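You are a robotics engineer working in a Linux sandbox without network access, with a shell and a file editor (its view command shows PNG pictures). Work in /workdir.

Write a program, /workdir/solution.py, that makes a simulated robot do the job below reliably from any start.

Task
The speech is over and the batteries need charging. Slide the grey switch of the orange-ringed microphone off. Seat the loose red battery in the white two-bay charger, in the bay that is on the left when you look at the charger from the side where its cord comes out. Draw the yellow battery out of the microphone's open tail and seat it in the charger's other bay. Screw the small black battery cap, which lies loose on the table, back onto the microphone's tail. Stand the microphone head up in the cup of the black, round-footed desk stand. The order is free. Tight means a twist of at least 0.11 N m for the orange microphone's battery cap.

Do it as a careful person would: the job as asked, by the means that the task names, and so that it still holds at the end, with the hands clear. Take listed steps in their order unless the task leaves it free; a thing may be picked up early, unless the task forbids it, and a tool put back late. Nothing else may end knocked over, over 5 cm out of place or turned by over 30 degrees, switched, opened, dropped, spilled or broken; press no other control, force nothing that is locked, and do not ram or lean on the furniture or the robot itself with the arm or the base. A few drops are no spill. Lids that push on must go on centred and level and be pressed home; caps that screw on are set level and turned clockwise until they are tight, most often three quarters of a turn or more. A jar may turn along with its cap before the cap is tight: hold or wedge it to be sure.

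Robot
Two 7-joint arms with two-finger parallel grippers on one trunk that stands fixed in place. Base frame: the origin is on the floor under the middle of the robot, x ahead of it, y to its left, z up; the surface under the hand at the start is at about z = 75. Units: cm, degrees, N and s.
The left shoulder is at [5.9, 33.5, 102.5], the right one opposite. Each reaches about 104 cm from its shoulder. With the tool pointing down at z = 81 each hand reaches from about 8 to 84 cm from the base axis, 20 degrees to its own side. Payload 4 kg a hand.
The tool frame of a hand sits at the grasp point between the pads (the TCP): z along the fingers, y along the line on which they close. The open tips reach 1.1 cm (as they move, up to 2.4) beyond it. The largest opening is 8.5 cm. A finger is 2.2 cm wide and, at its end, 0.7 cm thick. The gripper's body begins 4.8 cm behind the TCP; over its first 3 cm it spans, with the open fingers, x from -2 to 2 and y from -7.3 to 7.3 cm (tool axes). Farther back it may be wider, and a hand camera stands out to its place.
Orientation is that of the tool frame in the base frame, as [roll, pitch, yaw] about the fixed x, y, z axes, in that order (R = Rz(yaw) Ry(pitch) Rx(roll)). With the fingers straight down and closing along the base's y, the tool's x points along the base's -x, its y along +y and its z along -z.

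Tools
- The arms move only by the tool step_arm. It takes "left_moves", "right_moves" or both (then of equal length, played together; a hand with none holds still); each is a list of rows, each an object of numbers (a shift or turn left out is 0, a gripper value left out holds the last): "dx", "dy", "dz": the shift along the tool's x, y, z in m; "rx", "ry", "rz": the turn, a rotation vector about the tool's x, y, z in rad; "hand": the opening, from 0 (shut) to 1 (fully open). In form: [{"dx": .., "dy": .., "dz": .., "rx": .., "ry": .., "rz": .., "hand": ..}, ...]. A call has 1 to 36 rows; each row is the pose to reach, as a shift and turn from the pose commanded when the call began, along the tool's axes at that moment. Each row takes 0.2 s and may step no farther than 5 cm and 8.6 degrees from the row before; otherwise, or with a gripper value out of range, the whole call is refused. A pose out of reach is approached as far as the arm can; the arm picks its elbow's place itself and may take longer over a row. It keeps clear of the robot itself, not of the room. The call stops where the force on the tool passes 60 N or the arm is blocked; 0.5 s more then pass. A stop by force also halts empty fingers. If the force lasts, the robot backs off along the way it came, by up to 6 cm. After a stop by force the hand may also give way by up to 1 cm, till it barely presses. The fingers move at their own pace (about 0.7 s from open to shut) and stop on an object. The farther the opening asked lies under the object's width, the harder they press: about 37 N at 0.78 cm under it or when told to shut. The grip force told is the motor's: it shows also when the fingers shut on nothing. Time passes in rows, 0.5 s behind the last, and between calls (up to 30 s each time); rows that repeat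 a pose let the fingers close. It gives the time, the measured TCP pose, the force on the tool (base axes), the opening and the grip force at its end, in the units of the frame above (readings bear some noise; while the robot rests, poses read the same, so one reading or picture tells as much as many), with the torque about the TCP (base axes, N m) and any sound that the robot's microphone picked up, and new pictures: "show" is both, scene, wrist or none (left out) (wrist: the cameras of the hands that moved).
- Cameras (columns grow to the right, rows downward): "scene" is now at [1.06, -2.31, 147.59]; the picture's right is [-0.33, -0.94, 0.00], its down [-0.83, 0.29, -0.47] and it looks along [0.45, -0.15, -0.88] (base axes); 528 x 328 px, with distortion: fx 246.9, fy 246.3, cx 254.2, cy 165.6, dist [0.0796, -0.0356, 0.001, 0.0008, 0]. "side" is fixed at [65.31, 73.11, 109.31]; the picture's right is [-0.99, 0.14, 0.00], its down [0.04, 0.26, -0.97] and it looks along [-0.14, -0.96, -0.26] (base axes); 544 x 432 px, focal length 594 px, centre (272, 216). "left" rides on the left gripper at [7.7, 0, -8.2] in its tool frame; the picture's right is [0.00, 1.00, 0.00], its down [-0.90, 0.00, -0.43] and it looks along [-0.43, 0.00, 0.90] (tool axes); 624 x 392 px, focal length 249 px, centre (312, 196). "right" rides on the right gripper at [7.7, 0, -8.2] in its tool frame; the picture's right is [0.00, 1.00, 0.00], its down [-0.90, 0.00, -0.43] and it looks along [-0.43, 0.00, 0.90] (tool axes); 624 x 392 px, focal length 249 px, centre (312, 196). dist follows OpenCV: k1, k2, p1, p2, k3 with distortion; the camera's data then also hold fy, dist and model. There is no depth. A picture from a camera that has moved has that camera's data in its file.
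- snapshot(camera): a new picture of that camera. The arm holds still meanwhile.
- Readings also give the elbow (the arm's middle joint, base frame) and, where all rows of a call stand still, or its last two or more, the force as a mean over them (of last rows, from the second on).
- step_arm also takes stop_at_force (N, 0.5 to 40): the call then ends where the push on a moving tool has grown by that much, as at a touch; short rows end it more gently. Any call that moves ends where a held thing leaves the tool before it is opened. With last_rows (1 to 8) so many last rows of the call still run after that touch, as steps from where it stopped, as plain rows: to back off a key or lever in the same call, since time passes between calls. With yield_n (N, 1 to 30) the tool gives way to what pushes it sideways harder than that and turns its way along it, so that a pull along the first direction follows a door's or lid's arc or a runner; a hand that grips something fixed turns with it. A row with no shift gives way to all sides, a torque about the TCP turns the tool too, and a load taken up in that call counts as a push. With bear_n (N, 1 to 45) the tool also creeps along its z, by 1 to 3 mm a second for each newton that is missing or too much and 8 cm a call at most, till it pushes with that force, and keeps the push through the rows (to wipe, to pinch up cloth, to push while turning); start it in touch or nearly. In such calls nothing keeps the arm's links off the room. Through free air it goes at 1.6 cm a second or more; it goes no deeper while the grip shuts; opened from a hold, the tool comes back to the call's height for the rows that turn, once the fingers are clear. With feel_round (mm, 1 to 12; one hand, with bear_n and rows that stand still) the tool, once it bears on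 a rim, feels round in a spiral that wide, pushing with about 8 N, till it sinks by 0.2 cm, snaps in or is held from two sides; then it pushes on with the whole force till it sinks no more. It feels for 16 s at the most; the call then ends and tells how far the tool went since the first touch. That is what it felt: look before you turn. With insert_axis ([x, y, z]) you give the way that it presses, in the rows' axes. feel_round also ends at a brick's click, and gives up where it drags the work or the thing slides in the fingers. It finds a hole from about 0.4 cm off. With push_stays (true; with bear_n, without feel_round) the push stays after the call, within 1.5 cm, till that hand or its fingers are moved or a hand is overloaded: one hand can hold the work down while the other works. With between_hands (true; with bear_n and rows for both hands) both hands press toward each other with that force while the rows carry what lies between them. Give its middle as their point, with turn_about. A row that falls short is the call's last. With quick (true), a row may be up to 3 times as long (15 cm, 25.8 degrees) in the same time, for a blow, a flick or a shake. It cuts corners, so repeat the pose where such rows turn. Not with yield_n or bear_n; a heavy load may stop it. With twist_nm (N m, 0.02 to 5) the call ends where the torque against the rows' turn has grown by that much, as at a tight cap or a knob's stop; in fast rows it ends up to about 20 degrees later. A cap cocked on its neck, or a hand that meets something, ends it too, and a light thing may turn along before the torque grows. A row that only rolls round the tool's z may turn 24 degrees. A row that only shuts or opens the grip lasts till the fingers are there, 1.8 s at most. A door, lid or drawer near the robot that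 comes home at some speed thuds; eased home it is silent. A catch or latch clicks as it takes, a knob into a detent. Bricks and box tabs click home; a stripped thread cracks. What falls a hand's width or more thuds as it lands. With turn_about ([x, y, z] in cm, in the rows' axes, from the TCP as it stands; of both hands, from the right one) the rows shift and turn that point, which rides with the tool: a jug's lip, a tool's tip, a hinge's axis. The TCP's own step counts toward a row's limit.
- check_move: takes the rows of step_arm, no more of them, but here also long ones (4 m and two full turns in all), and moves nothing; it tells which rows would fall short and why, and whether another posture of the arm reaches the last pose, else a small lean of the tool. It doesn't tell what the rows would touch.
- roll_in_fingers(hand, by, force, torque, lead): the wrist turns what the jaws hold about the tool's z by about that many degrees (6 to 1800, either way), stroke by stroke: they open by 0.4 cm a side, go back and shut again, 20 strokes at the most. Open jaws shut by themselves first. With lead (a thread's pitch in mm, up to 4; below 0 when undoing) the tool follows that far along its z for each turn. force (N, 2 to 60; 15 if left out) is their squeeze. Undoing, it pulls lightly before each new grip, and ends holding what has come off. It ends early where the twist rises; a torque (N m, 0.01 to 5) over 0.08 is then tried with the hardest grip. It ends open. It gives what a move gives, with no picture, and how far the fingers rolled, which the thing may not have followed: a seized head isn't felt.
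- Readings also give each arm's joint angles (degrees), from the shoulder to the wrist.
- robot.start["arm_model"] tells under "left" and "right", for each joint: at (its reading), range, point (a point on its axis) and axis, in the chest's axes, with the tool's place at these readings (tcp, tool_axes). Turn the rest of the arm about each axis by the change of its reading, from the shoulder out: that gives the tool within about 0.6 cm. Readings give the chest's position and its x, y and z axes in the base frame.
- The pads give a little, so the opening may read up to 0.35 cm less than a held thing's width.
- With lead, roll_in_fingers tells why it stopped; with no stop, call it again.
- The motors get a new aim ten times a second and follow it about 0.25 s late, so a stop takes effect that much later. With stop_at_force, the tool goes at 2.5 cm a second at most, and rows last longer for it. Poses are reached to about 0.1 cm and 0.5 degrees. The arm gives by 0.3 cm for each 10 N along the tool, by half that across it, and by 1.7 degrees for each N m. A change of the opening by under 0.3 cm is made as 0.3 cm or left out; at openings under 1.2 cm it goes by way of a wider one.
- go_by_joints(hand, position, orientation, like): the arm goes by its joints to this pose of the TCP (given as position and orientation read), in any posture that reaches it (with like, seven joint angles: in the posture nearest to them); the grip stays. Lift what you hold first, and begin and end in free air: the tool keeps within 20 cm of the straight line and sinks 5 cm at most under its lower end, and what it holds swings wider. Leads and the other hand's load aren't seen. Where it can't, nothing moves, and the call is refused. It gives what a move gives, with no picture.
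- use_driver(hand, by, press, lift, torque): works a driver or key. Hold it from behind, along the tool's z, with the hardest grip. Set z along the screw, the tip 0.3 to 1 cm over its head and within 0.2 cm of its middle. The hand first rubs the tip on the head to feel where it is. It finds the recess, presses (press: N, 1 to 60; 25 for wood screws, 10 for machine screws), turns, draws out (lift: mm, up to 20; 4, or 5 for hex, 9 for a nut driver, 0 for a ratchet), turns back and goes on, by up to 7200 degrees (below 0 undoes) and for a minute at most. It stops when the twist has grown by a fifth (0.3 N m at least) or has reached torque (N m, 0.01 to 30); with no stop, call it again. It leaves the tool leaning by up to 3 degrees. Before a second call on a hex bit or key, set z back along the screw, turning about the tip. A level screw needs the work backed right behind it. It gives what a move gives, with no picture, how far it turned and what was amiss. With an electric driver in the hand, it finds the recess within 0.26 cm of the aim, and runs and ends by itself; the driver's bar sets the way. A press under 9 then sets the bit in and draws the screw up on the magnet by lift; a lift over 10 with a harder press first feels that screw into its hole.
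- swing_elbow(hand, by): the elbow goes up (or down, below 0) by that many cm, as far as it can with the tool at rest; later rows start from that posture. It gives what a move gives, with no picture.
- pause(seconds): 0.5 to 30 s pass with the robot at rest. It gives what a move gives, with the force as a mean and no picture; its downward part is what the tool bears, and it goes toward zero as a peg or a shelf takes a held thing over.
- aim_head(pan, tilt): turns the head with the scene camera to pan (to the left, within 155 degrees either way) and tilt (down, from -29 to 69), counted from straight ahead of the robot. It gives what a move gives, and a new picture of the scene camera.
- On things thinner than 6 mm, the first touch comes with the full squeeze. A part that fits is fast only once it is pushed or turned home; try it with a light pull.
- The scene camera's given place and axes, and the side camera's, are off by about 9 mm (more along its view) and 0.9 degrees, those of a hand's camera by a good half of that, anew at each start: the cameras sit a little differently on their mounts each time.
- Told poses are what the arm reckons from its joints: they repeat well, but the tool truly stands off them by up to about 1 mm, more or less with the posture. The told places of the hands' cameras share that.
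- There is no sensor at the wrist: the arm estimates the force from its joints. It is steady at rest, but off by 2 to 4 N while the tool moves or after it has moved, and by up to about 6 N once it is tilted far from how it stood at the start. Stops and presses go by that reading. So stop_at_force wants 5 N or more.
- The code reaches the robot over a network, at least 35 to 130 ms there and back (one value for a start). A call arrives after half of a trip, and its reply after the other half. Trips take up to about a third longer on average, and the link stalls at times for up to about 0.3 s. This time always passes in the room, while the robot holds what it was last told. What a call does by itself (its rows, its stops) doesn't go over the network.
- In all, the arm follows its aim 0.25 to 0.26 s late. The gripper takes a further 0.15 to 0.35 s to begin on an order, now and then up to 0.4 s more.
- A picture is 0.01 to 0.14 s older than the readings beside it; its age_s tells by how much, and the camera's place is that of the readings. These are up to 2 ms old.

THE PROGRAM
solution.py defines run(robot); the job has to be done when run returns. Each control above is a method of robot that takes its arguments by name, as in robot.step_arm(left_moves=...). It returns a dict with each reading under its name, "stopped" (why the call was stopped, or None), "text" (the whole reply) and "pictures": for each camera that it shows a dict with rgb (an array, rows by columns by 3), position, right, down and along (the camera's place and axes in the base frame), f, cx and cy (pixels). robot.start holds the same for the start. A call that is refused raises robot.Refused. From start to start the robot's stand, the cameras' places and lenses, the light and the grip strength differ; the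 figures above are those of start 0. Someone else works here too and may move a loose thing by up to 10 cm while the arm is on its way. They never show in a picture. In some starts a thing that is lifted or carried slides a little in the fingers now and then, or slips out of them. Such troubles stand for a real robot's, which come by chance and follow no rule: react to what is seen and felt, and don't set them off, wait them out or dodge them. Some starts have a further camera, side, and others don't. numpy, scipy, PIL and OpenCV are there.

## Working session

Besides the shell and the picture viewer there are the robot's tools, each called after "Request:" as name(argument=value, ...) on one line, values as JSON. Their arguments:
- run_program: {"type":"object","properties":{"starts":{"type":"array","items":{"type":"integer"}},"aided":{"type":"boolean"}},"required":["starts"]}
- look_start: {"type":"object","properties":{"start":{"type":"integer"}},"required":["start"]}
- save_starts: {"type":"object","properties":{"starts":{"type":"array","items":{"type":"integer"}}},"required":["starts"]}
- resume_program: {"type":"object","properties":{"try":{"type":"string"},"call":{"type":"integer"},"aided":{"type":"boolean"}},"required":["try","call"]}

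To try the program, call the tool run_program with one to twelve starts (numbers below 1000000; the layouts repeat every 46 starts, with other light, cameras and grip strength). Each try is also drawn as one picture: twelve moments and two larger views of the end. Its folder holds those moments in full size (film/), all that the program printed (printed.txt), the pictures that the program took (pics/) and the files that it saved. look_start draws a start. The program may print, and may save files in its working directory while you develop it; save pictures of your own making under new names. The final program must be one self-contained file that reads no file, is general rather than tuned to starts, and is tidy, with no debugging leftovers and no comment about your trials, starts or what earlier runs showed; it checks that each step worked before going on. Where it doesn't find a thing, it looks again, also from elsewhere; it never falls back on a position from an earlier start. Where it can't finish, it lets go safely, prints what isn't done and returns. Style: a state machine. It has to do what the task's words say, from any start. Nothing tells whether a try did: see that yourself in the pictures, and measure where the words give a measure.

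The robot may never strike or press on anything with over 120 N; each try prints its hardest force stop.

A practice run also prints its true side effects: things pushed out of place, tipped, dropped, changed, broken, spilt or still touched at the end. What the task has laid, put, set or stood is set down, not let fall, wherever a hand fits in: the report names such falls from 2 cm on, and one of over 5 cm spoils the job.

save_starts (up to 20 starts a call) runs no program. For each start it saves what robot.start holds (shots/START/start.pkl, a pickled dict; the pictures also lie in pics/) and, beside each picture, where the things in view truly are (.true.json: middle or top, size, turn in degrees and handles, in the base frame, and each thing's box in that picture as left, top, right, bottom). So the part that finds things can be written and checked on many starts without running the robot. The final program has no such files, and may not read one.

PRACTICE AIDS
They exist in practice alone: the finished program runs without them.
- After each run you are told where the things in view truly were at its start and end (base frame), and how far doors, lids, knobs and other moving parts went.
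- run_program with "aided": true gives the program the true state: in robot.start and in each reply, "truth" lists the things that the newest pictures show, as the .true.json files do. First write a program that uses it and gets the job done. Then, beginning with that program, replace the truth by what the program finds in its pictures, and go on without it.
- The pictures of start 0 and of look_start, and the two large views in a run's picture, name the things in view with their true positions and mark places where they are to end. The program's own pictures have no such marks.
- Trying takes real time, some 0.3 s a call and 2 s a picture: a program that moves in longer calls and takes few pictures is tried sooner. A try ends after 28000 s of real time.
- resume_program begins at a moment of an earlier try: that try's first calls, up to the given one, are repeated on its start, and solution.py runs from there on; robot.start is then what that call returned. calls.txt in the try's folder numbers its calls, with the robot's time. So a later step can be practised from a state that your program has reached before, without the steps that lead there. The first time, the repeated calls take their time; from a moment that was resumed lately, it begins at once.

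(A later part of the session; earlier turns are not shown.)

```bash
cd /workdir/dev; cat p1*.py p2*.py p3*.py
```

```text
from collections import Counter, namedtuple
from copy import copy
from enum import Enum, auto
from functools import cached_property
from itertools import combinations, product
from operator import itemgetter

import cv2
import numpy as np
from scipy.ndimage import gaussian_filter1d
from scipy.optimize import least_squares
from scipy.spatial.transform import Rotation

X, Y, Z = np.eye(3)
first = itemgetter(0)


# ---------------------------------------------------------------- geometry (cm, degrees)

def unit(v):
    v = np.asarray(v, float)
    return v / np.maximum(np.linalg.norm(v, axis=-1, keepdims=True), 1e-12)


def norm(v):
    return float(np.linalg.norm(v))


def flat(v):
    return np.array([v[0], v[1], 0.0])


def at_height(p, z):
    return np.array([p[0], p[1], z], float)


def heading(degrees):
    return np.array([np.cos(np.radians(degrees)), np.sin(np.radians(degrees)), 0.0])


def bearing(v):
    return float(np.degrees(np.arctan2(v[1], v[0])))


def angle_between(a, b):
    return float(np.degrees(np.arccos(np.clip(unit(a) @ unit(b), -1, 1))))


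def turn(axis, degrees):
    return Rotation.from_rotvec(unit(axis) * np.radians(degrees)).as_matrix()


def swing(a, b):
    """The smallest rotation that takes direction a to direction b."""
    axis = np.cross(unit(a), unit(b))
    if norm(axis) < 1e-9:
        axis = axes_from(a)[:, 0]
    return turn(axis, angle_between(a, b))


def axes_from(z, x=None):
    """A rotation matrix with the given z axis, and its x axis as near to x as it can be."""
    z = unit(z)
    if x is None:
        x = X if abs(z[0]) < 0.8 else Y
    x = unit(x - z * (x @ z))
    return np.column_stack([x, np.cross(z, x), z])


class Pose:
    """A rigid placement: position p and rotation matrix R."""

    def __init__(self, p, R=None):
        self.p = np.array(p, float)
        self.R = np.eye(3) if R is None else np.array(R, float)

    x = property(lambda self: self.R[:, 0])
    y = property(lambda self: self.R[:, 1])
    z = property(lambda self: self.R[:, 2])

    def __matmul__(self, other):
        return Pose(self.p + self.R @ other.p, self.R @ other.R)

    def inverse(self):
        return Pose(-self.R.T @ self.p, self.R.T)

    def to_world(self, points):
        return np.asarray(points, float) @ self.R.T + self.p

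    def to_local(self, points):
        return (np.asarray(points, float) - self.p) @ self.R

    def shifted(self, by):
        return Pose(self.p + by, self.R)

    def raised(self, by):
        return self.shifted(by * Z)

    def backed(self, by):
        return self.shifted(-by * self.z)

    def at(self, p):
        return Pose(p, self.R)

    def turned(self, R, about=None):
        about = self.p if about is None else about
        return Pose(about + R @ (self.p - about), R @ self.R)

    def nudged(self, step):
        """Shifted and turned along its own axes by six numbers (cm, radians)."""
        return self @ Pose(step[:3], Rotation.from_rotvec(step[3:]).as_matrix())

    def euler(self):
        """Roll, pitch and yaw."""
        roll, yaw = np.arctan2(self.R[2, 1], self.R[2, 2]), np.arctan2(self.R[1, 0], self.R[0, 0])
        return np.degrees([roll, -np.arcsin(np.clip(self.R[2, 0], -1, 1)), yaw]).tolist()

    def gap(self, other):
        """Distance and angle to another pose."""
        angle = Rotation.from_matrix(self.R.T @ other.R).magnitude()
        return norm(self.p - other.p), float(np.degrees(angle))


def between(a, b, extra_roll=0.0, step=3.5, angle=7.5):
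    """Poses from a (left out) to b: a straight line, a swing of z and a roll about z."""
    tilt = Rotation.from_matrix(swing(a.z, b.z)).as_rotvec()
    rest = (swing(a.z, b.z) @ a.R).T @ b.R
    roll = np.degrees(np.arctan2(rest[1, 0], rest[0, 0])) + extra_roll
    total = abs(roll) + np.degrees(norm(tilt))
    n = int(max(1, np.ceil(norm(b.p - a.p) / step), np.ceil(total / angle)))
    return [Pose(a.p + (b.p - a.p) * f, Rotation.from_rotvec(tilt * f).as_matrix() @ a.R @ turn(Z, roll * f))
            for f in np.arange(1, n + 1) / n]


# ---------------------------------------------------------------- arm kinematics

class Kinematics:
    """Forward and inverse kinematics of one arm, for many postures at once."""

    SEEDS = np.array([[swivel, 45, twist, 85, 0, bend, roll]
                      for swivel, twist in ((-45, -75), (-20, -45), (0, -15), (20, 10), (45, 40))
                      for bend in (55, -50) for roll in (-120, 0, 120)], float)

    def __init__(self, model, chest):
        self.rest = np.array(model["at"], float)
        self.low, self.high = np.array(model["range"], float).T
        self.points = chest.to_world(model["point"])
        self.axes = unit(np.array(model["axis"]) @ chest.R.T)
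        tool_axes = np.array(model["tool_axes"])
        self.tool = chest @ Pose(model["tcp"], axes_from(tool_axes[2], tool_axes[0]))
        self.shoulder = self.points[1]
        self.outward = np.sign(self.shoulder[1])
        self.skews = [np.cross(np.eye(3), axis) for axis in self.axes]

    def forward(self, q):
        """Tool positions and rotations, and the joints' points and axes."""
        R = np.tile(np.eye(3), (len(q), 1, 1))
        t = np.zeros((len(q), 3))
        points, axes = [], []
        for point, axis, K, a in zip(self.points, self.axes, self.skews, np.radians(q - self.rest).T):
            points.append(R @ point + t)
            axes.append(R @ axis)
            R = R @ (np.eye(3) + np.sin(a)[:, None, None] * K + (1 - np.cos(a))[:, None, None] * (K @ K))
            t = points[-1] - R @ point
        return R @ self.tool.p + t, R @ self.tool.R, np.stack(points, 1), np.stack(axes, 1)

    def strain(self, q, elbow):
        """How awkward postures are: joints near their ends, shoulder or wrist flipped, elbow low or inward."""
        ends = np.exp((self.low + 12 - q) / 12) + np.exp((q - self.high + 12) / 12)
        flipped = np.exp((5 - q[:, 1]) / 10) + np.exp((np.abs(q[:, 4]) - 110) / 15)
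        sag = np.exp((self.shoulder[2] + 2 - elbow[:, 2]) / 8)
        tuck = np.exp((-22 - self.outward * (elbow[:, 1] - self.shoulder[1])) / 8)
        return ends.sum(1) + flipped + sag + tuck

    def solve(self, q, pose, rounds):
        """Bring postures to a pose by the least joint motion, as the arm does. Also gives their strain,
        which is infinite where the pose is out of reach."""
        for i in range(rounds + 1):
            p, R, points, axes = self.forward(q)
            miss = np.hstack([(pose.p - p) / 30, Rotation.from_matrix(pose.R @ R.transpose(0, 2, 1)).as_rotvec()])
            if i == rounds:
                return q, np.where(np.linalg.norm(miss, axis=1) < 0.01, self.strain(q, points[:, 3]), np.inf)
            J = np.concatenate([np.cross(axes, p[:, None] - points) / 30, axes], 2)
            step = np.degrees(J @ np.linalg.solve(J.transpose(0, 2, 1) @ J + 1e-3 * np.eye(6), miss[..., None]))[..., 0]
            step *= 25 / np.maximum(25, np.abs(step).max(1, keepdims=True))
            q = np.clip(q + step, self.low + 1, self.high - 1)

    def follow(self, q, poses):
        """For each posture, the worst strain that it meets in running through closely spaced poses."""
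        worst = np.zeros(len(q))
        for pose in poses:
            q, strain = self.solve(q, pose, 3)
            worst = np.maximum(worst, strain)
            if not np.isfinite(worst).any():
                break
        return worst

    def best_posture(self, entry, poses=()):
        """The posture at the entry pose from which the poses are easiest to run through, and that strain."""
        q, strain = self.solve(self.SEEDS, entry, 16)
        q, strain = q[np.isfinite(strain)], strain[np.isfinite(strain)]
        if not len(q):
            return None, np.inf
        strain = np.maximum(strain, self.follow(q, poses))
        return q[np.argmin(strain)], float(strain.min())
# ---------------------------------------------------------------- the robot

class Setback(Exception):
    """A step did not work out. The machine looks at the table again and decides what to do."""


TABLE = 75.0
CROSSING = TABLE + 22
WRIST_BEHIND, WRIST_REACH = 31.0, 68.0
FULL_OPENING = 8.5
CAMERA_MOUNT = Pose([7.7, 0.0, -8.2], axes_from([-0.4313, 0.0, 0.9022], Y))
Way = namedtuple("Way", "cost arm number plan posture")


def tip_reach(opening):
    """How far the fingertips stand beyond the TCP at an opening; they swing on links 5.7 cm long."""
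    return 5.715 * np.sqrt(1 - (opening / 11.43 - 0.103) ** 2) - 3.285


def blur(image, sigma):
    return cv2.GaussianBlur(image, (0, 0), sigma)


def sample(image, pixels, how=cv2.INTER_LINEAR):
    """The image's values at a two-dimensional array of pixel positions; zero outside it."""
    return cv2.remap(image, np.clip(pixels, -99, 9999).astype(np.float32), None, how)


class Picture:
    """A hand camera's picture, with the tool pose that it was taken from."""

    def __init__(self, arm, data):
        self.arm = arm
        self.rgb = np.asarray(data["rgb"])
        self.f, self.centre = data["f"], np.array([data["cx"], data["cy"]]) - 0.5
        self.told, self.opening = arm.told_pose, arm.opening

    tool = property(lambda self: self.told.shifted(self.arm.offset))
    camera = property(lambda self: self.tool @ self.arm.mount)

    @cached_property
    def clear(self):
        """Which pixels the camera's own gripper leaves free."""
        inner, tip = self.opening / 2, tip_reach(self.opening)
        pad = [(x, y, z) for x in (-1.2, 1.2) for y, z in ((inner, tip), (inner + 0.9, tip), (inner, tip - 4.5),
                                                         (inner + 1.9, tip - 4.5))]
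        links = [(x, y, z) for x in (-2, 2) for y, z in ((inner, tip - 4.3), (inner + 2.4, tip - 4.7),
                                                        (0.6, -6.5), (5.8 + inner / 4, -6.5))]
        palm = [(x, y, z) for x in (-2, 2) for y in (0, 4) for z in (-4.8, -7)]
        mask = np.full(self.rgb.shape[:2], 1, np.uint8)
        for part, side in product((pad, links, palm), (1, -1)):
            corners = self.project(self.tool.to_world(np.array(part) * [1, side, 1]))
            cv2.fillConvexPoly(mask, cv2.convexHull(np.rint(corners).astype(np.int32)), 0)
        return cv2.erode(mask, np.ones((5, 5), np.uint8), borderValue=0) > 0

    @cached_property
    def tones(self):
        """The colours, relative to the picture's usual brightness."""
        return self.rgb.astype(np.float32) / float(np.clip(np.median(self.rgb[self.clear]), 40, 105))

    @cached_property
    def edges(self):
        """Sharp edges in brightness or colour, as vectors up to 1 long at twice the angle of their normal."""
        rgb = self.rgb.astype(np.float32)
        grey = rgb.mean(2)
        level = blur(grey, 5) + 25
        power, field = 0, 0
        for channel in (blur(grey, 0.7), blur(rgb[..., 0] - rgb[..., 2], 1.1), blur(rgb[..., 0] - rgb[..., 1], 1.1)):
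            gx, gy = cv2.Scharr(channel, -1, 1, 0) / level, cv2.Scharr(channel, -1, 0, 1) / level
            usual = np.median((gx * gx + gy * gy)[self.clear]) + 1e-3
            power = power + (gx * gx + gy * gy) / usual
            field = field + np.dstack([gx * gx - gy * gy, 2 * gx * gy]) / usual
        field = field / (cv2.dilate(power, np.ones((5, 5), np.uint8)) + 16)[..., None]
        return (field - 0.7 * blur(field, 4)) * self.clear[..., None]

    def sees(self, points):
        return sample(self.clear.astype(np.uint8), self.project(points)[None], cv2.INTER_NEAREST)[0] > 0

    def colours(self, points):
        """The tones at those of the points that are in view."""
        return sample(self.tones, self.project(points)[None])[0][self.sees(points)]

    def project(self, points):
        local = self.camera.to_local(points)
        return local[..., :2] / np.maximum(local[..., 2:], 0.1) * self.f + self.centre

    def rays(self, pixels):
        slopes = (np.asarray(pixels, float) - self.centre) / self.f
        return unit(np.concatenate([slopes, np.ones_like(slopes[..., :1])], -1) @ self.camera.R.T)

    def on_level(self, pixels, z):
        """Where the rays through pixels meet the level plane at height z."""
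        rays, origin = self.rays(pixels), self.camera.p
        return origin + rays * (z - origin[2]) / np.minimum(rays[..., 2:], -1e-3)


class Arm:
    """One arm with its gripper and camera. Its load is the thing that it grips, hold that thing's pose in the
    tool's axes, and origin the pose in which it lay, if it has been lifted from there."""

    def __init__(self, rig, name):
        self.rig, self.name = rig, name
        readings = rig.readings
        chest = Pose(readings["chest position"], np.array(readings["chest axes"]).T)
        self.kinematics = Kinematics(readings["arm_model"][name], chest)
        camera = readings["pictures"][name]
        told = Pose(camera["position"], axes_from(camera["along"], np.array(camera["right"])))
        self.mount = self.told_mount = self.told_pose.inverse() @ told
        self.offset = np.zeros(3)
        self.aim = self.pose
        self.busy = False
        self.load = self.hold = self.origin = None

    def read(self, key):
        return self.rig.readings[f"{self.name}_{key}"]

    @property
    def told_pose(self):
        return Pose(self.read("position"), Rotation.from_euler("xyz", self.read("orientation"), True).as_matrix())

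    pose = property(lambda self: self.told_pose.shifted(self.offset))
    opening = property(lambda self: float(self.read("grip_width")))
    joints = property(lambda self: np.array(self.read("joint angles"), float))
    force = property(lambda self: np.array(self.read("wrist_force"), float))

    def rows(self, poses, opening=None):
        here, rows, turned = self.aim.inverse(), [], np.zeros(3)
        for pose in poses:
            step = here @ pose
            short_way = Rotation.from_matrix(step.R).as_rotvec()
            turned = min(short_way, short_way - 2 * np.pi * unit(short_way), key=lambda way: norm(way - turned))
            values = [*step.p / 100, *turned]
            rows.append(dict(zip(("dx", "dy", "dz", "rx", "ry", "rz"), map(float, values))))
            if opening is not None:
                rows[-1]["hand"] = float(np.clip(opening / FULL_OPENING, 0, 1))
        return {f"{self.name}_moves": rows}

    def run(self, poses, opening=None, **options):
        """Play poses as rows. Gives the reason why they were stopped, or None."""
        for i in range(0, len(poses), 22):
            part = poses[i:i + 22]
            stopped = self.rig.call("step_arm", **self.rows(part, opening), **options)["stopped"]
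            if stopped:
                passed = self.path(part, step=0.02, angle=0.5) + [self.aim]
                self.aim = min(passed, key=lambda pose: norm(pose.p - self.pose.p) + norm(pose.R - self.pose.R))
                self.take_bearings()
                return stopped
            self.aim = part[-1]
        return None

    def take_bearings(self):
        """Take the measured pose for the aim if the arm has not followed that."""
        distance, angle = self.pose.gap(self.aim)
        if distance > 0.35 or angle > 1.5:
            self.aim = self.pose

    def path(self, targets, extra_roll=0.0, step=3.5, angle=7.5, start=None):
        """Poses along straight lines through the targets; the extra roll goes into the leg that turns most."""
        legs = list(zip([start or self.aim] + targets[:-1], targets))
        longest = int(np.argmax([a.gap(b)[1] for a, b in legs]))
        return [pose for i, (a, b) in enumerate(legs) for pose in between(a, b, extra_roll * (i == longest), step, angle)]

    def allows(self, poses):
        """Whether the arm can play these poses from where it stands."""
        stride = max(3, -(-len(poses) // 36))
        try:
            reply = self.rig.call("check_move", **self.rows(poses[::-1][::stride][::-1]))
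        except Setback:
            return False
        return "fall short" not in reply["text"]

    def play(self, poses, opening=None):
        """Play poses in free air and make sure that the last one is reached."""
        stopped = self.run(poses, opening)
        self.take_bearings()
        distance, angle = self.aim.gap(poses[-1])
        if not stopped and self.aim is not poses[-1] and distance < 1.5 and angle < 6:
            stopped = self.run(between(self.aim, poses[-1], step=0.5, angle=2))
        distance, angle = self.pose.gap(poses[-1])
        if stopped or distance > 0.6 or angle > 2.5:
            self.aim = self.pose
            raise Setback(f"the {self.name} arm did not get to its pose ({stopped or 'out of reach'})")

    def move(self, *targets, opening=None, step=3.5, angle=7.5):
        self.play(self.path(list(targets), step=step, angle=angle), opening)

    def overhead(self, pose):
        """The pose raised to the height for crossing the table, and drawn in if that is too far to reach."""
        raised = pose.at(at_height(pose.p, max(pose.p[2], CROSSING)))
        wrist = raised.p - WRIST_BEHIND * raised.z - self.kinematics.shoulder
        room = np.sqrt(max(WRIST_REACH ** 2 - wrist[2] ** 2, 0.0))
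        return raised.shifted(-unit(flat(wrist)) * max(norm(flat(wrist)) - room, 0.0))

    def cross(self, pose, posture):
        """Rise, and go to a high pose in the given posture; along a straight line if the robot refuses that."""
        if self.aim.p[2] < CROSSING - 5:
            self.move(self.overhead(self.aim))
        try:
            reply = self.rig.call("go_by_joints", hand=self.name, position=(pose.p - self.offset).tolist(),
                                  orientation=pose.euler(), like=posture.tolist())
        except Setback:
            ways = [self.path([pose], roll) for roll in (0, -360, 360)]
            self.play(min(ways, key=lambda way: self.kinematics.follow(self.joints[None], way)[0]))
        else:
            self.aim = pose
            self.take_bearings()
            if reply["stopped"]:
                raise Setback(f"the {self.name} arm was stopped on its way ({reply['stopped']})")

    def strain(self, poses):
        """How awkward it would be to go through the poses from here."""
        return self.kinematics.follow(self.joints[None], self.path(poses, step=8, angle=15))[0]

    def ways(self, plans, costs):
        """For each plan (a list of poses) within reach, the way to begin it in a posture that suits all of it."""
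        for number, (plan, cost) in enumerate(zip(plans, costs)):
            distance, angle = self.aim.gap(plan[0])
            if distance < 7 and angle < 40:
                yield Way(self.strain(plan) + cost - 0.5, self, number, plan, None)
            entry = self.overhead(plan[0])
            posture, strain = self.kinematics.best_posture(entry, self.path(plan, step=8, angle=15, start=entry))
            yield Way(strain + cost, self, number, plan, posture)

    def begin(self, way, opening, checked):
        """Go to the first pose of a way's plan from above. Gives False if the robot says that it can't play the plan,
        or so many poses of it as are checked."""
        if way.posture is not None:
            self.cross(self.overhead(way.plan[0]), way.posture)
        if len(way.plan) == 1 and way.plan[0].gap(self.aim)[0] < 0.1 and opening is None:
            return True
        if not self.allows(self.path(way.plan[:checked])):
            return False
        self.move(way.plan[0], opening=opening)
        return True

    def feel(self, target, force, step=0.25):
        """Go slowly toward a pose, or through a list of them. Gives True if a touch ended the move."""
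        poses = self.path(target if isinstance(target, list) else [target], step=step, angle=12 * step)
        return self.run(poses, stop_at_force=force) is not None

    def grip(self, opening):
        self.run([self.aim], opening)
        return self.opening

    def let_go(self, back=4.0):
        """Open the fingers a little, if they may hold something, and draw back along them."""
        if self.opening > 0.5:
            self.grip(self.opening + 1.2)
        self.busy, self.load, self.origin = False, None, None
        self.move(self.aim.backed(back), step=1.5)

    def picture(self):
        reply = self.rig.call("snapshot", camera=self.name)
        return Picture(self, reply["pictures"][self.name])


class Rig:
    """The robot's controls and its newest readings."""

    def __init__(self, robot):
        self.robot = robot
        self.readings = dict(robot.start)
        self.left, self.right = Arm(self, "left"), Arm(self, "right")

    def call(self, control, **arguments):
        try:
            reply = getattr(self.robot, control)(**arguments)
        except self.robot.Refused as refusal:
            raise Setback(f"{control} was refused: {refusal}") from None
        self.readings.update(reply)
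        return reply
```

```bash
cd /workdir/dev; cat p4*.py p5*.py
```

```text
# ---------------------------------------------------------------- shapes, and fitting them to pictures

def circle(centre, radius, spacing, R=np.eye(3)):
    """Points and tangents of a circle about the z axis of R."""
    angles = np.linspace(0, 2 * np.pi, max(8, int(2 * np.pi * radius / spacing)), endpoint=False)
    spokes = np.column_stack([np.cos(angles), np.sin(angles), 0 * angles]) @ R.T
    return centre + radius * spokes, np.cross(R[:, 2], spokes)


def line(a, b, spacing):
    """Points and tangents of a straight edge."""
    a, b = np.array(a, float), np.array(b, float)
    n = max(1, round(norm(b - a) / spacing))
    return a + np.outer((np.arange(n) + 0.5) / n, b - a), np.tile(unit(b - a), (n, 1))


def lattice(low, high, spacing):
    """Points that fill a box."""
    steps = [np.linspace(a, b, int(np.ceil((b - a) / spacing)) + 1) for a, b in zip(low, high)]
    return np.stack(np.meshgrid(*steps), -1).reshape(-1, 3)


class Shape:
    """A solid that can tell which of its edges are seen from where."""

    def outline(self, eye, spacing):
        points, tangents = map(np.vstack, zip(*self.edges(eye, spacing)))
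        on_the_way = points[:, None] + unit(eye - points)[:, None] * np.geomspace(0.15, 14, 14)[:, None]
        seen = ~self.contains(on_the_way).any(1)
        return points[seen], tangents[seen]


class Turned(Shape):
    """A solid of revolution about z: the corners (z, radius) of its profile, rings marked on it, maybe a ball."""

    def __init__(self, profile, rings=(), ball=None):
        self.profile, self.ball = np.array(profile, float), ball
        self.rings = list(profile) + list(rings)

    def radius(self, z):
        return np.interp(z, *self.profile.T, left=0, right=0)

    def contains(self, points):
        inside = np.hypot(points[..., 0], points[..., 1]) < self.radius(points[..., 2]) - 0.03
        if self.ball:
            inside |= np.linalg.norm(points - self.ball[0] * Z, axis=-1) < self.ball[1] - 0.03
        return inside

    @cached_property
    def bulk(self):
        """Points that fill the solid."""
        wide, ends = max(self.profile[:, 1]), self.profile[[0, -1], 0]
        if self.ball:
            wide, ends = self.ball[1], (ends[0], sum(self.ball))
        points = lattice((-wide, -wide, ends[0]), (wide, wide, ends[1]), 0.45)
        return points[self.contains(points)]

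    def facing(self, eye, low, high):
        """Points on the side that faces the eye, between two heights."""
        spokes = [heading(bearing(eye) + a) for a in (-40, -20, 20, 40)]
        return np.array([z * Z + spoke * self.radius(z) for z in np.linspace(low, high, 5) for spoke in spokes])

    def edges(self, eye, spacing):
        for z, radius in self.rings:
            yield circle(z * Z, radius, spacing)
        for (z0, r0), (z1, r1) in zip(self.profile, self.profile[1:]):
            if z1 - z0 > 0.5:
                cosine = (r0 + (r1 - r0) / (z1 - z0) * (eye[2] - z0)) / max(norm(eye[:2]), 1e-6)
                for side in (1, -1) if abs(cosine) < 0.9 else ():
                    spoke = heading(bearing(eye) + side * np.degrees(np.arccos(cosine)))
                    yield line(z0 * Z + r0 * spoke, z1 * Z + r1 * spoke, spacing)
        if self.ball:
            centre, radius = self.ball[0] * Z, self.ball[1]
            sine = min(radius / norm(eye - centre), 0.99)
            yield circle(centre + unit(eye - centre) * radius * sine, radius * np.sqrt(1 - sine ** 2), spacing,
                         axes_from(eye - centre))


class ChargerShape(Shape):
    """Origin on the table, x toward the cord."""

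    HALF, TOP = np.array([5.0, 5.5]), 1.8
    MARKS = np.array([[4.3, y, 1.83] for y in (-3.7, -1.7, 1.7, 3.7)] + [[3.63, y, 1.8] for y in (-2.7, 2.7)])
    bulk = lattice((*-HALF, 3.2), (*HALF, 3.2), 0.45)

    def contains(self, points):
        return (np.abs(points[..., :2]) < self.HALF - 0.1).all(-1) & (points[..., 2] < self.TOP - 0.05)

    def edges(self, eye, spacing):
        for z, inset in ((0.05, 0.0), (self.TOP, 0.07)):
            x, y = self.HALF - inset
            for side in (1, -1):
                yield line((side * x, 0.6 - y, z), (side * x, y - 0.6, z), spacing)
                yield line((0.6 - x, side * y, z), (x - 0.6, side * y, z), spacing)
        for lamp in self.MARKS[:4]:
            yield circle(lamp, 0.24, spacing)


class Fingers(Shape):
    """The two finger pads at an opening, in tool axes."""

    def __init__(self, opening):
        self.inner, self.tip = opening / 2, tip_reach(opening)

    def contains(self, points):
        return np.zeros(points.shape[:-1], bool)

    def edges(self, eye, spacing):
        tip, root = self.tip, self.tip - 3.7
        for pad, near, far in np.outer((1, -1), self.inner + np.array([0, 0.15, 0.68])):
            for x, y in ((-1.05, pad), (1.1, near), (1.1, far)):
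                yield line((x, y, root + 0.1), (x, y, tip - 0.1), spacing)
            yield line((-1, pad, tip), (1, pad, tip), spacing)
            for z in (tip, root):
                yield line((1.1, near, z), (1.1, far, z), spacing / 2)


CELL = Turned([(-2.4, 0.71), (2.33, 0.71)], rings=[(1.2, 0.71)])
CAP = Turned([(-1.72, 1.63), (1.8, 1.63)])
MICROPHONE = Turned([(0, 1.18), (1.05, 1.18), (1.06, 1.63), (15.1, 1.87), (15.9, 1.89)], ball=(18.0, 2.53))
CAPPED = Turned([(-2.65, 1.63), (0.95, 1.63), (15.1, 1.87), (15.9, 1.89)], ball=MICROPHONE.ball)
STAND = Turned([(0, 6.2), (0.76, 6.15), (1.85, 2.36), (9.47, 2.36)], rings=[(9.47, 1.94)])


def trace(shape, pose, picture, density=3.0):
    """The shape's visible edges: points in space, and their normals in the picture."""
    eye = pose.to_local(picture.camera.p)
    points, tangents = shape.outline(eye, density * norm(eye) / picture.f)
    points = pose.to_world(points)
    along = unit(picture.project(points + 0.01 * tangents @ pose.R.T) - picture.project(points))
    return points, along[:, ::-1] * [1, -1]


def agreement(field, pixels, normals, how=cv2.INTER_LINEAR):
    """How well edges at pixels (one row for each normal) lie across their normals."""
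    doubled = np.column_stack([normals[:, 0] ** 2 - normals[:, 1] ** 2, 2 * normals[:, 0] * normals[:, 1]])
    return (sample(field, pixels, how) * doubled[:, None]).sum(-1)


def slides(reach, *directions):
    return [[*reach * unit(direction), 0, 0, 0] for direction in directions]


def pivots(degrees, *axes, lever=(0, 0, 0)):
    """Freedoms to turn about axes through a point, from which the lever leads to the shape's origin."""
    return [np.radians(degrees) * np.append(np.cross(unit(axis), lever), unit(axis)) for axis in axes]


def fit(shape, pose, pictures, freedoms):
    """Move a shape so that its outline lies on the pictures' edges. The freedoms (slides and pivots)
    say how far it may go. Gives the pose and how well it agrees with the pictures (0 to about 0.7)."""
    random = np.random.default_rng(0)
    freedoms, quality = np.array(freedoms, float), 0.0
    for count in (2500, 400):
        slopes, profiles, traced = [], [], []
        for picture in pictures:
            points, normals = trace(shape, pose, picture)
            seen = picture.sees(points)
            if seen.sum() > 8:
                points, normals = points[seen], normals[seen]
                pixels = picture.project(points)
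                motions = freedoms[:, None, :3] + np.cross(freedoms[:, None, 3:], points - pose.p)
                slopes.append(((picture.project(points + 0.01 * motions) - pixels) * normals).sum(-1) / 0.01)
                traced.append((picture, pixels, normals))
        if not traced:
            return pose, 0.0
        slopes = np.hstack(slopes)
        reach = int(min(np.abs(slopes).sum(0).max(), 60)) + 4
        offsets = np.arange(-4 * reach, 4 * reach + 1) / 4
        for picture, pixels, normals in traced:
            across = pixels[:, None] + offsets[:, None] * normals[:, None]
            profiles.append(agreement(picture.edges, across, normals, cv2.INTER_CUBIC))
        profiles = np.vstack(profiles).astype(np.float32)
        pixel = 1 / np.maximum(np.sqrt((slopes ** 2).mean(1)), 1)
        rows = np.arange(len(profiles))
        trials = random.uniform(-1, 1, (count, len(freedoms)))
        for spread in (2.0, 1.4, 1.0, 0.7, 0.5, 0.35, 0.25, 0.15):
            smooth = gaussian_filter1d(profiles, 3 * spread, axis=1)
            columns = np.clip(np.rint(4 * (trials @ slopes + reach)).astype(int), 0, 8 * reach)
            scores = smooth[rows, columns].mean(1) - 0.002 * (trials ** 2).sum(1)
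            best = trials[np.argsort(-scores)[:int(8 + 20 * spread)]]
            trials = np.repeat(best, 8, 0)
            trials = np.vstack([best, trials + random.normal(size=trials.shape) * pixel * 0.7 * spread])
        step = best[:4].mean(0) @ freedoms
        pose = pose.turned(Rotation.from_rotvec(step[3:]).as_matrix()).shifted(step[:3])
        freedoms, quality = freedoms * np.minimum(2.5 * pixel, 1)[:, None], float(scores.max()) * min(1, len(rows) / 40)
    return pose, quality


def scan(shape, pose, pictures, grid):
    """A map of how well the pictures agree with the shape when it is shifted to each point of a grid."""
    total, count = np.zeros((2, *grid.xy.shape[:2]))
    places, tile = grid.points(pose.p[2]), int(7 / grid.step)
    for picture in pictures:
        field, clear = blur(picture.edges, 1.4), picture.clear.astype(np.uint8)
        for i, j in product(*[range(0, size, tile) for size in total.shape]):
            block = places[i:i + tile, j:j + tile]
            shifts = block.reshape(-1, 3) - block.mean((0, 1))
            if picture.sees(block.reshape(-1, 3)).any():
                points, normals = trace(shape, pose.at(block.mean((0, 1))), picture, density=4.5)
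                pixels = picture.project(points[:, None] + shifts)
                total[i:i + tile, j:j + tile] += agreement(field, pixels, normals).mean(0).reshape(block.shape[:2])
                count[i:i + tile, j:j + tile] += sample(clear, pixels, cv2.INTER_NEAREST).mean(0).reshape(block.shape[:2])
    return total / (count + 0.7)


def peaks(image, grid, number, apart=2.0):
    """The places of a map's highest peaks."""
    size = 2 * int(apart / grid.step) + 1
    tops = np.argwhere((image == cv2.dilate(image, np.ones((size, size), np.uint8))) & (image > 0))
    return [grid.xy[i, j] for i, j in tops[np.argsort(-image[tuple(tops.T)])[:number]]]
# ---------------------------------------------------------------- finding the cameras' true places

class TableGrid:
    """A raster of points over the part of the table that the hands can work on."""

    def __init__(self, step, low=(20, -50), high=(100, 50)):
        self.step, self.low = step, np.array(low, float)
        self.xy = np.stack(np.meshgrid(*[np.arange(a, b, step) for a, b in zip(low, high)], indexing="ij"), -1)

    def points(self, z):
        return np.concatenate([self.xy, np.full_like(self.xy[..., :1], z)], -1)

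    def view(self, picture, image, z=TABLE):
        """An image of a picture as seen from straight above on a level plane, and where that is valid."""
        pixels = picture.project(self.points(z)).astype(np.float32)
        clear = cv2.remap(picture.clear.astype(np.uint8), pixels, None, cv2.INTER_NEAREST) > 0
        return cv2.remap(image, pixels, None, cv2.INTER_LINEAR, borderMode=cv2.BORDER_REPLICATE), clear

    def index(self, points):
        cells = np.rint((np.asarray(points)[..., :2] - self.low) / self.step).astype(int)
        return tuple(np.moveaxis(np.clip(cells, 0, np.array(self.xy.shape[:2]) - 1), -1, 0))


def table_pattern(picture, grid):
    """The fine pattern of the table top at even contrast, and where it is seen."""
    grey, clear = grid.view(picture, np.log(picture.rgb.astype(np.float32).mean(2) + 10))
    pattern = blur(grey, 1.0) - blur(grey, 3.5)
    pattern /= np.sqrt(blur(pattern ** 2, 4) + 0.004 ** 2)
    steep = unit(picture.camera.p - grid.points(TABLE))[..., 2] > 0.6
    return pattern, clear & steep


def match_patterns(one, other, reach, half=16):
    """Pairs of raster positions at which two table patterns show the same spot."""
    (a, a_seen), (b, b_seen) = one, other
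    both = cv2.erode((a_seen & b_seen).astype(np.uint8), np.ones((2 * half + 1,) * 2, np.uint8), borderValue=0)
    edge, pairs = half + reach, []
    for i, j in np.argwhere(both[edge:-edge:half, edge:-edge:half]) * half + edge:
        score = cv2.matchTemplate(b[i - edge:i + edge + 1, j - edge:j + edge + 1],
                                  a[i - half:i + half + 1, j - half:j + half + 1], cv2.TM_CCOEFF_NORMED)
        u, v = np.unravel_index(np.argmax(score), score.shape)
        if score[u, v] > 0.6 and 0 < u < 2 * reach and 0 < v < 2 * reach:
            peak = [0.5 * (low - high) / (low - 2 * middle + high - 1e-9)
                    for low, middle, high in (score[u - 1:u + 2, v], score[u, v - 1:v + 2])]
            pairs.append([(i, j), (i + u - reach + peak[0], j + v - reach + peak[1])])
    return np.array(pairs, float).reshape(-1, 2, 2)


def find_fingers(pictures):
    """Where one camera sees the tool's origin, in its own axes, and how surely."""
    blend = copy(pictures[0])
    blend.rgb, blend.clear = np.mean([picture.rgb for picture in pictures], 0), np.ones_like(blend.clear)
    tool, quality = fit(Fingers(blend.opening), blend.tool, [blend], slides(0.4, *blend.tool.R.T))
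    return blend.camera.to_local(tool.p), quality


def calibrate(pictures):
    """Correct the hand cameras' mounts and the arms' told places, so that all pictures agree about the pattern
    on the table top and show the fingers where they are. Gives the disagreement that remains."""
    grid = TableGrid(0.14)
    arms = list(dict.fromkeys(picture.arm for picture in pictures))
    spread = np.tile([0.5] * 3 + [0.01] * 3 + [0.03] * 3, len(arms))
    shifts, fingers = np.zeros_like(spread), {}
    for reach, tolerance in ((20, 0.3), (5, 0.08), (4, 0.08)):
        patterns = [table_pattern(picture, grid) for picture in pictures]
        matches = []
        for (a, one), (b, other) in combinations(zip(pictures, patterns), 2):
            spots = grid.low + grid.step * match_patterns(one, other, reach)
            spots = np.concatenate([spots, np.full((len(spots), 2, 1), TABLE)], 2)
            matches.append((a, a.project(spots[:, 0]), b, b.project(spots[:, 1])))

        def disagreement(shifts):
            for arm, shift in zip(arms, shifts.reshape(-1, 9)):
                arm.mount, arm.offset = arm.told_mount.nudged(shift[:6]), shift[6:]
            apart = np.concatenate([(a.on_level(u, TABLE) - b.on_level(v, TABLE))[:, :2].ravel() for a, u, b, v in matches])
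            beside = [20 * arm.mount.to_world(seen) for arm, (seen, quality) in fingers.items() if quality > 0.3]
            softened = np.sign(apart) * tolerance * np.sqrt(np.log1p((apart / tolerance) ** 2))
            return np.concatenate([softened, 0.2 * shifts / spread, *beside])

        shifts = least_squares(disagreement, shifts, x_scale=spread, ftol=1e-5).x
        left_over = disagreement(shifts)
        if reach == 5:
            fingers = {arm: find_fingers([picture for picture in pictures if picture.arm is arm]) for arm in arms}
    return float(np.median(np.abs(left_over))) if len(left_over) > 200 else np.inf
```

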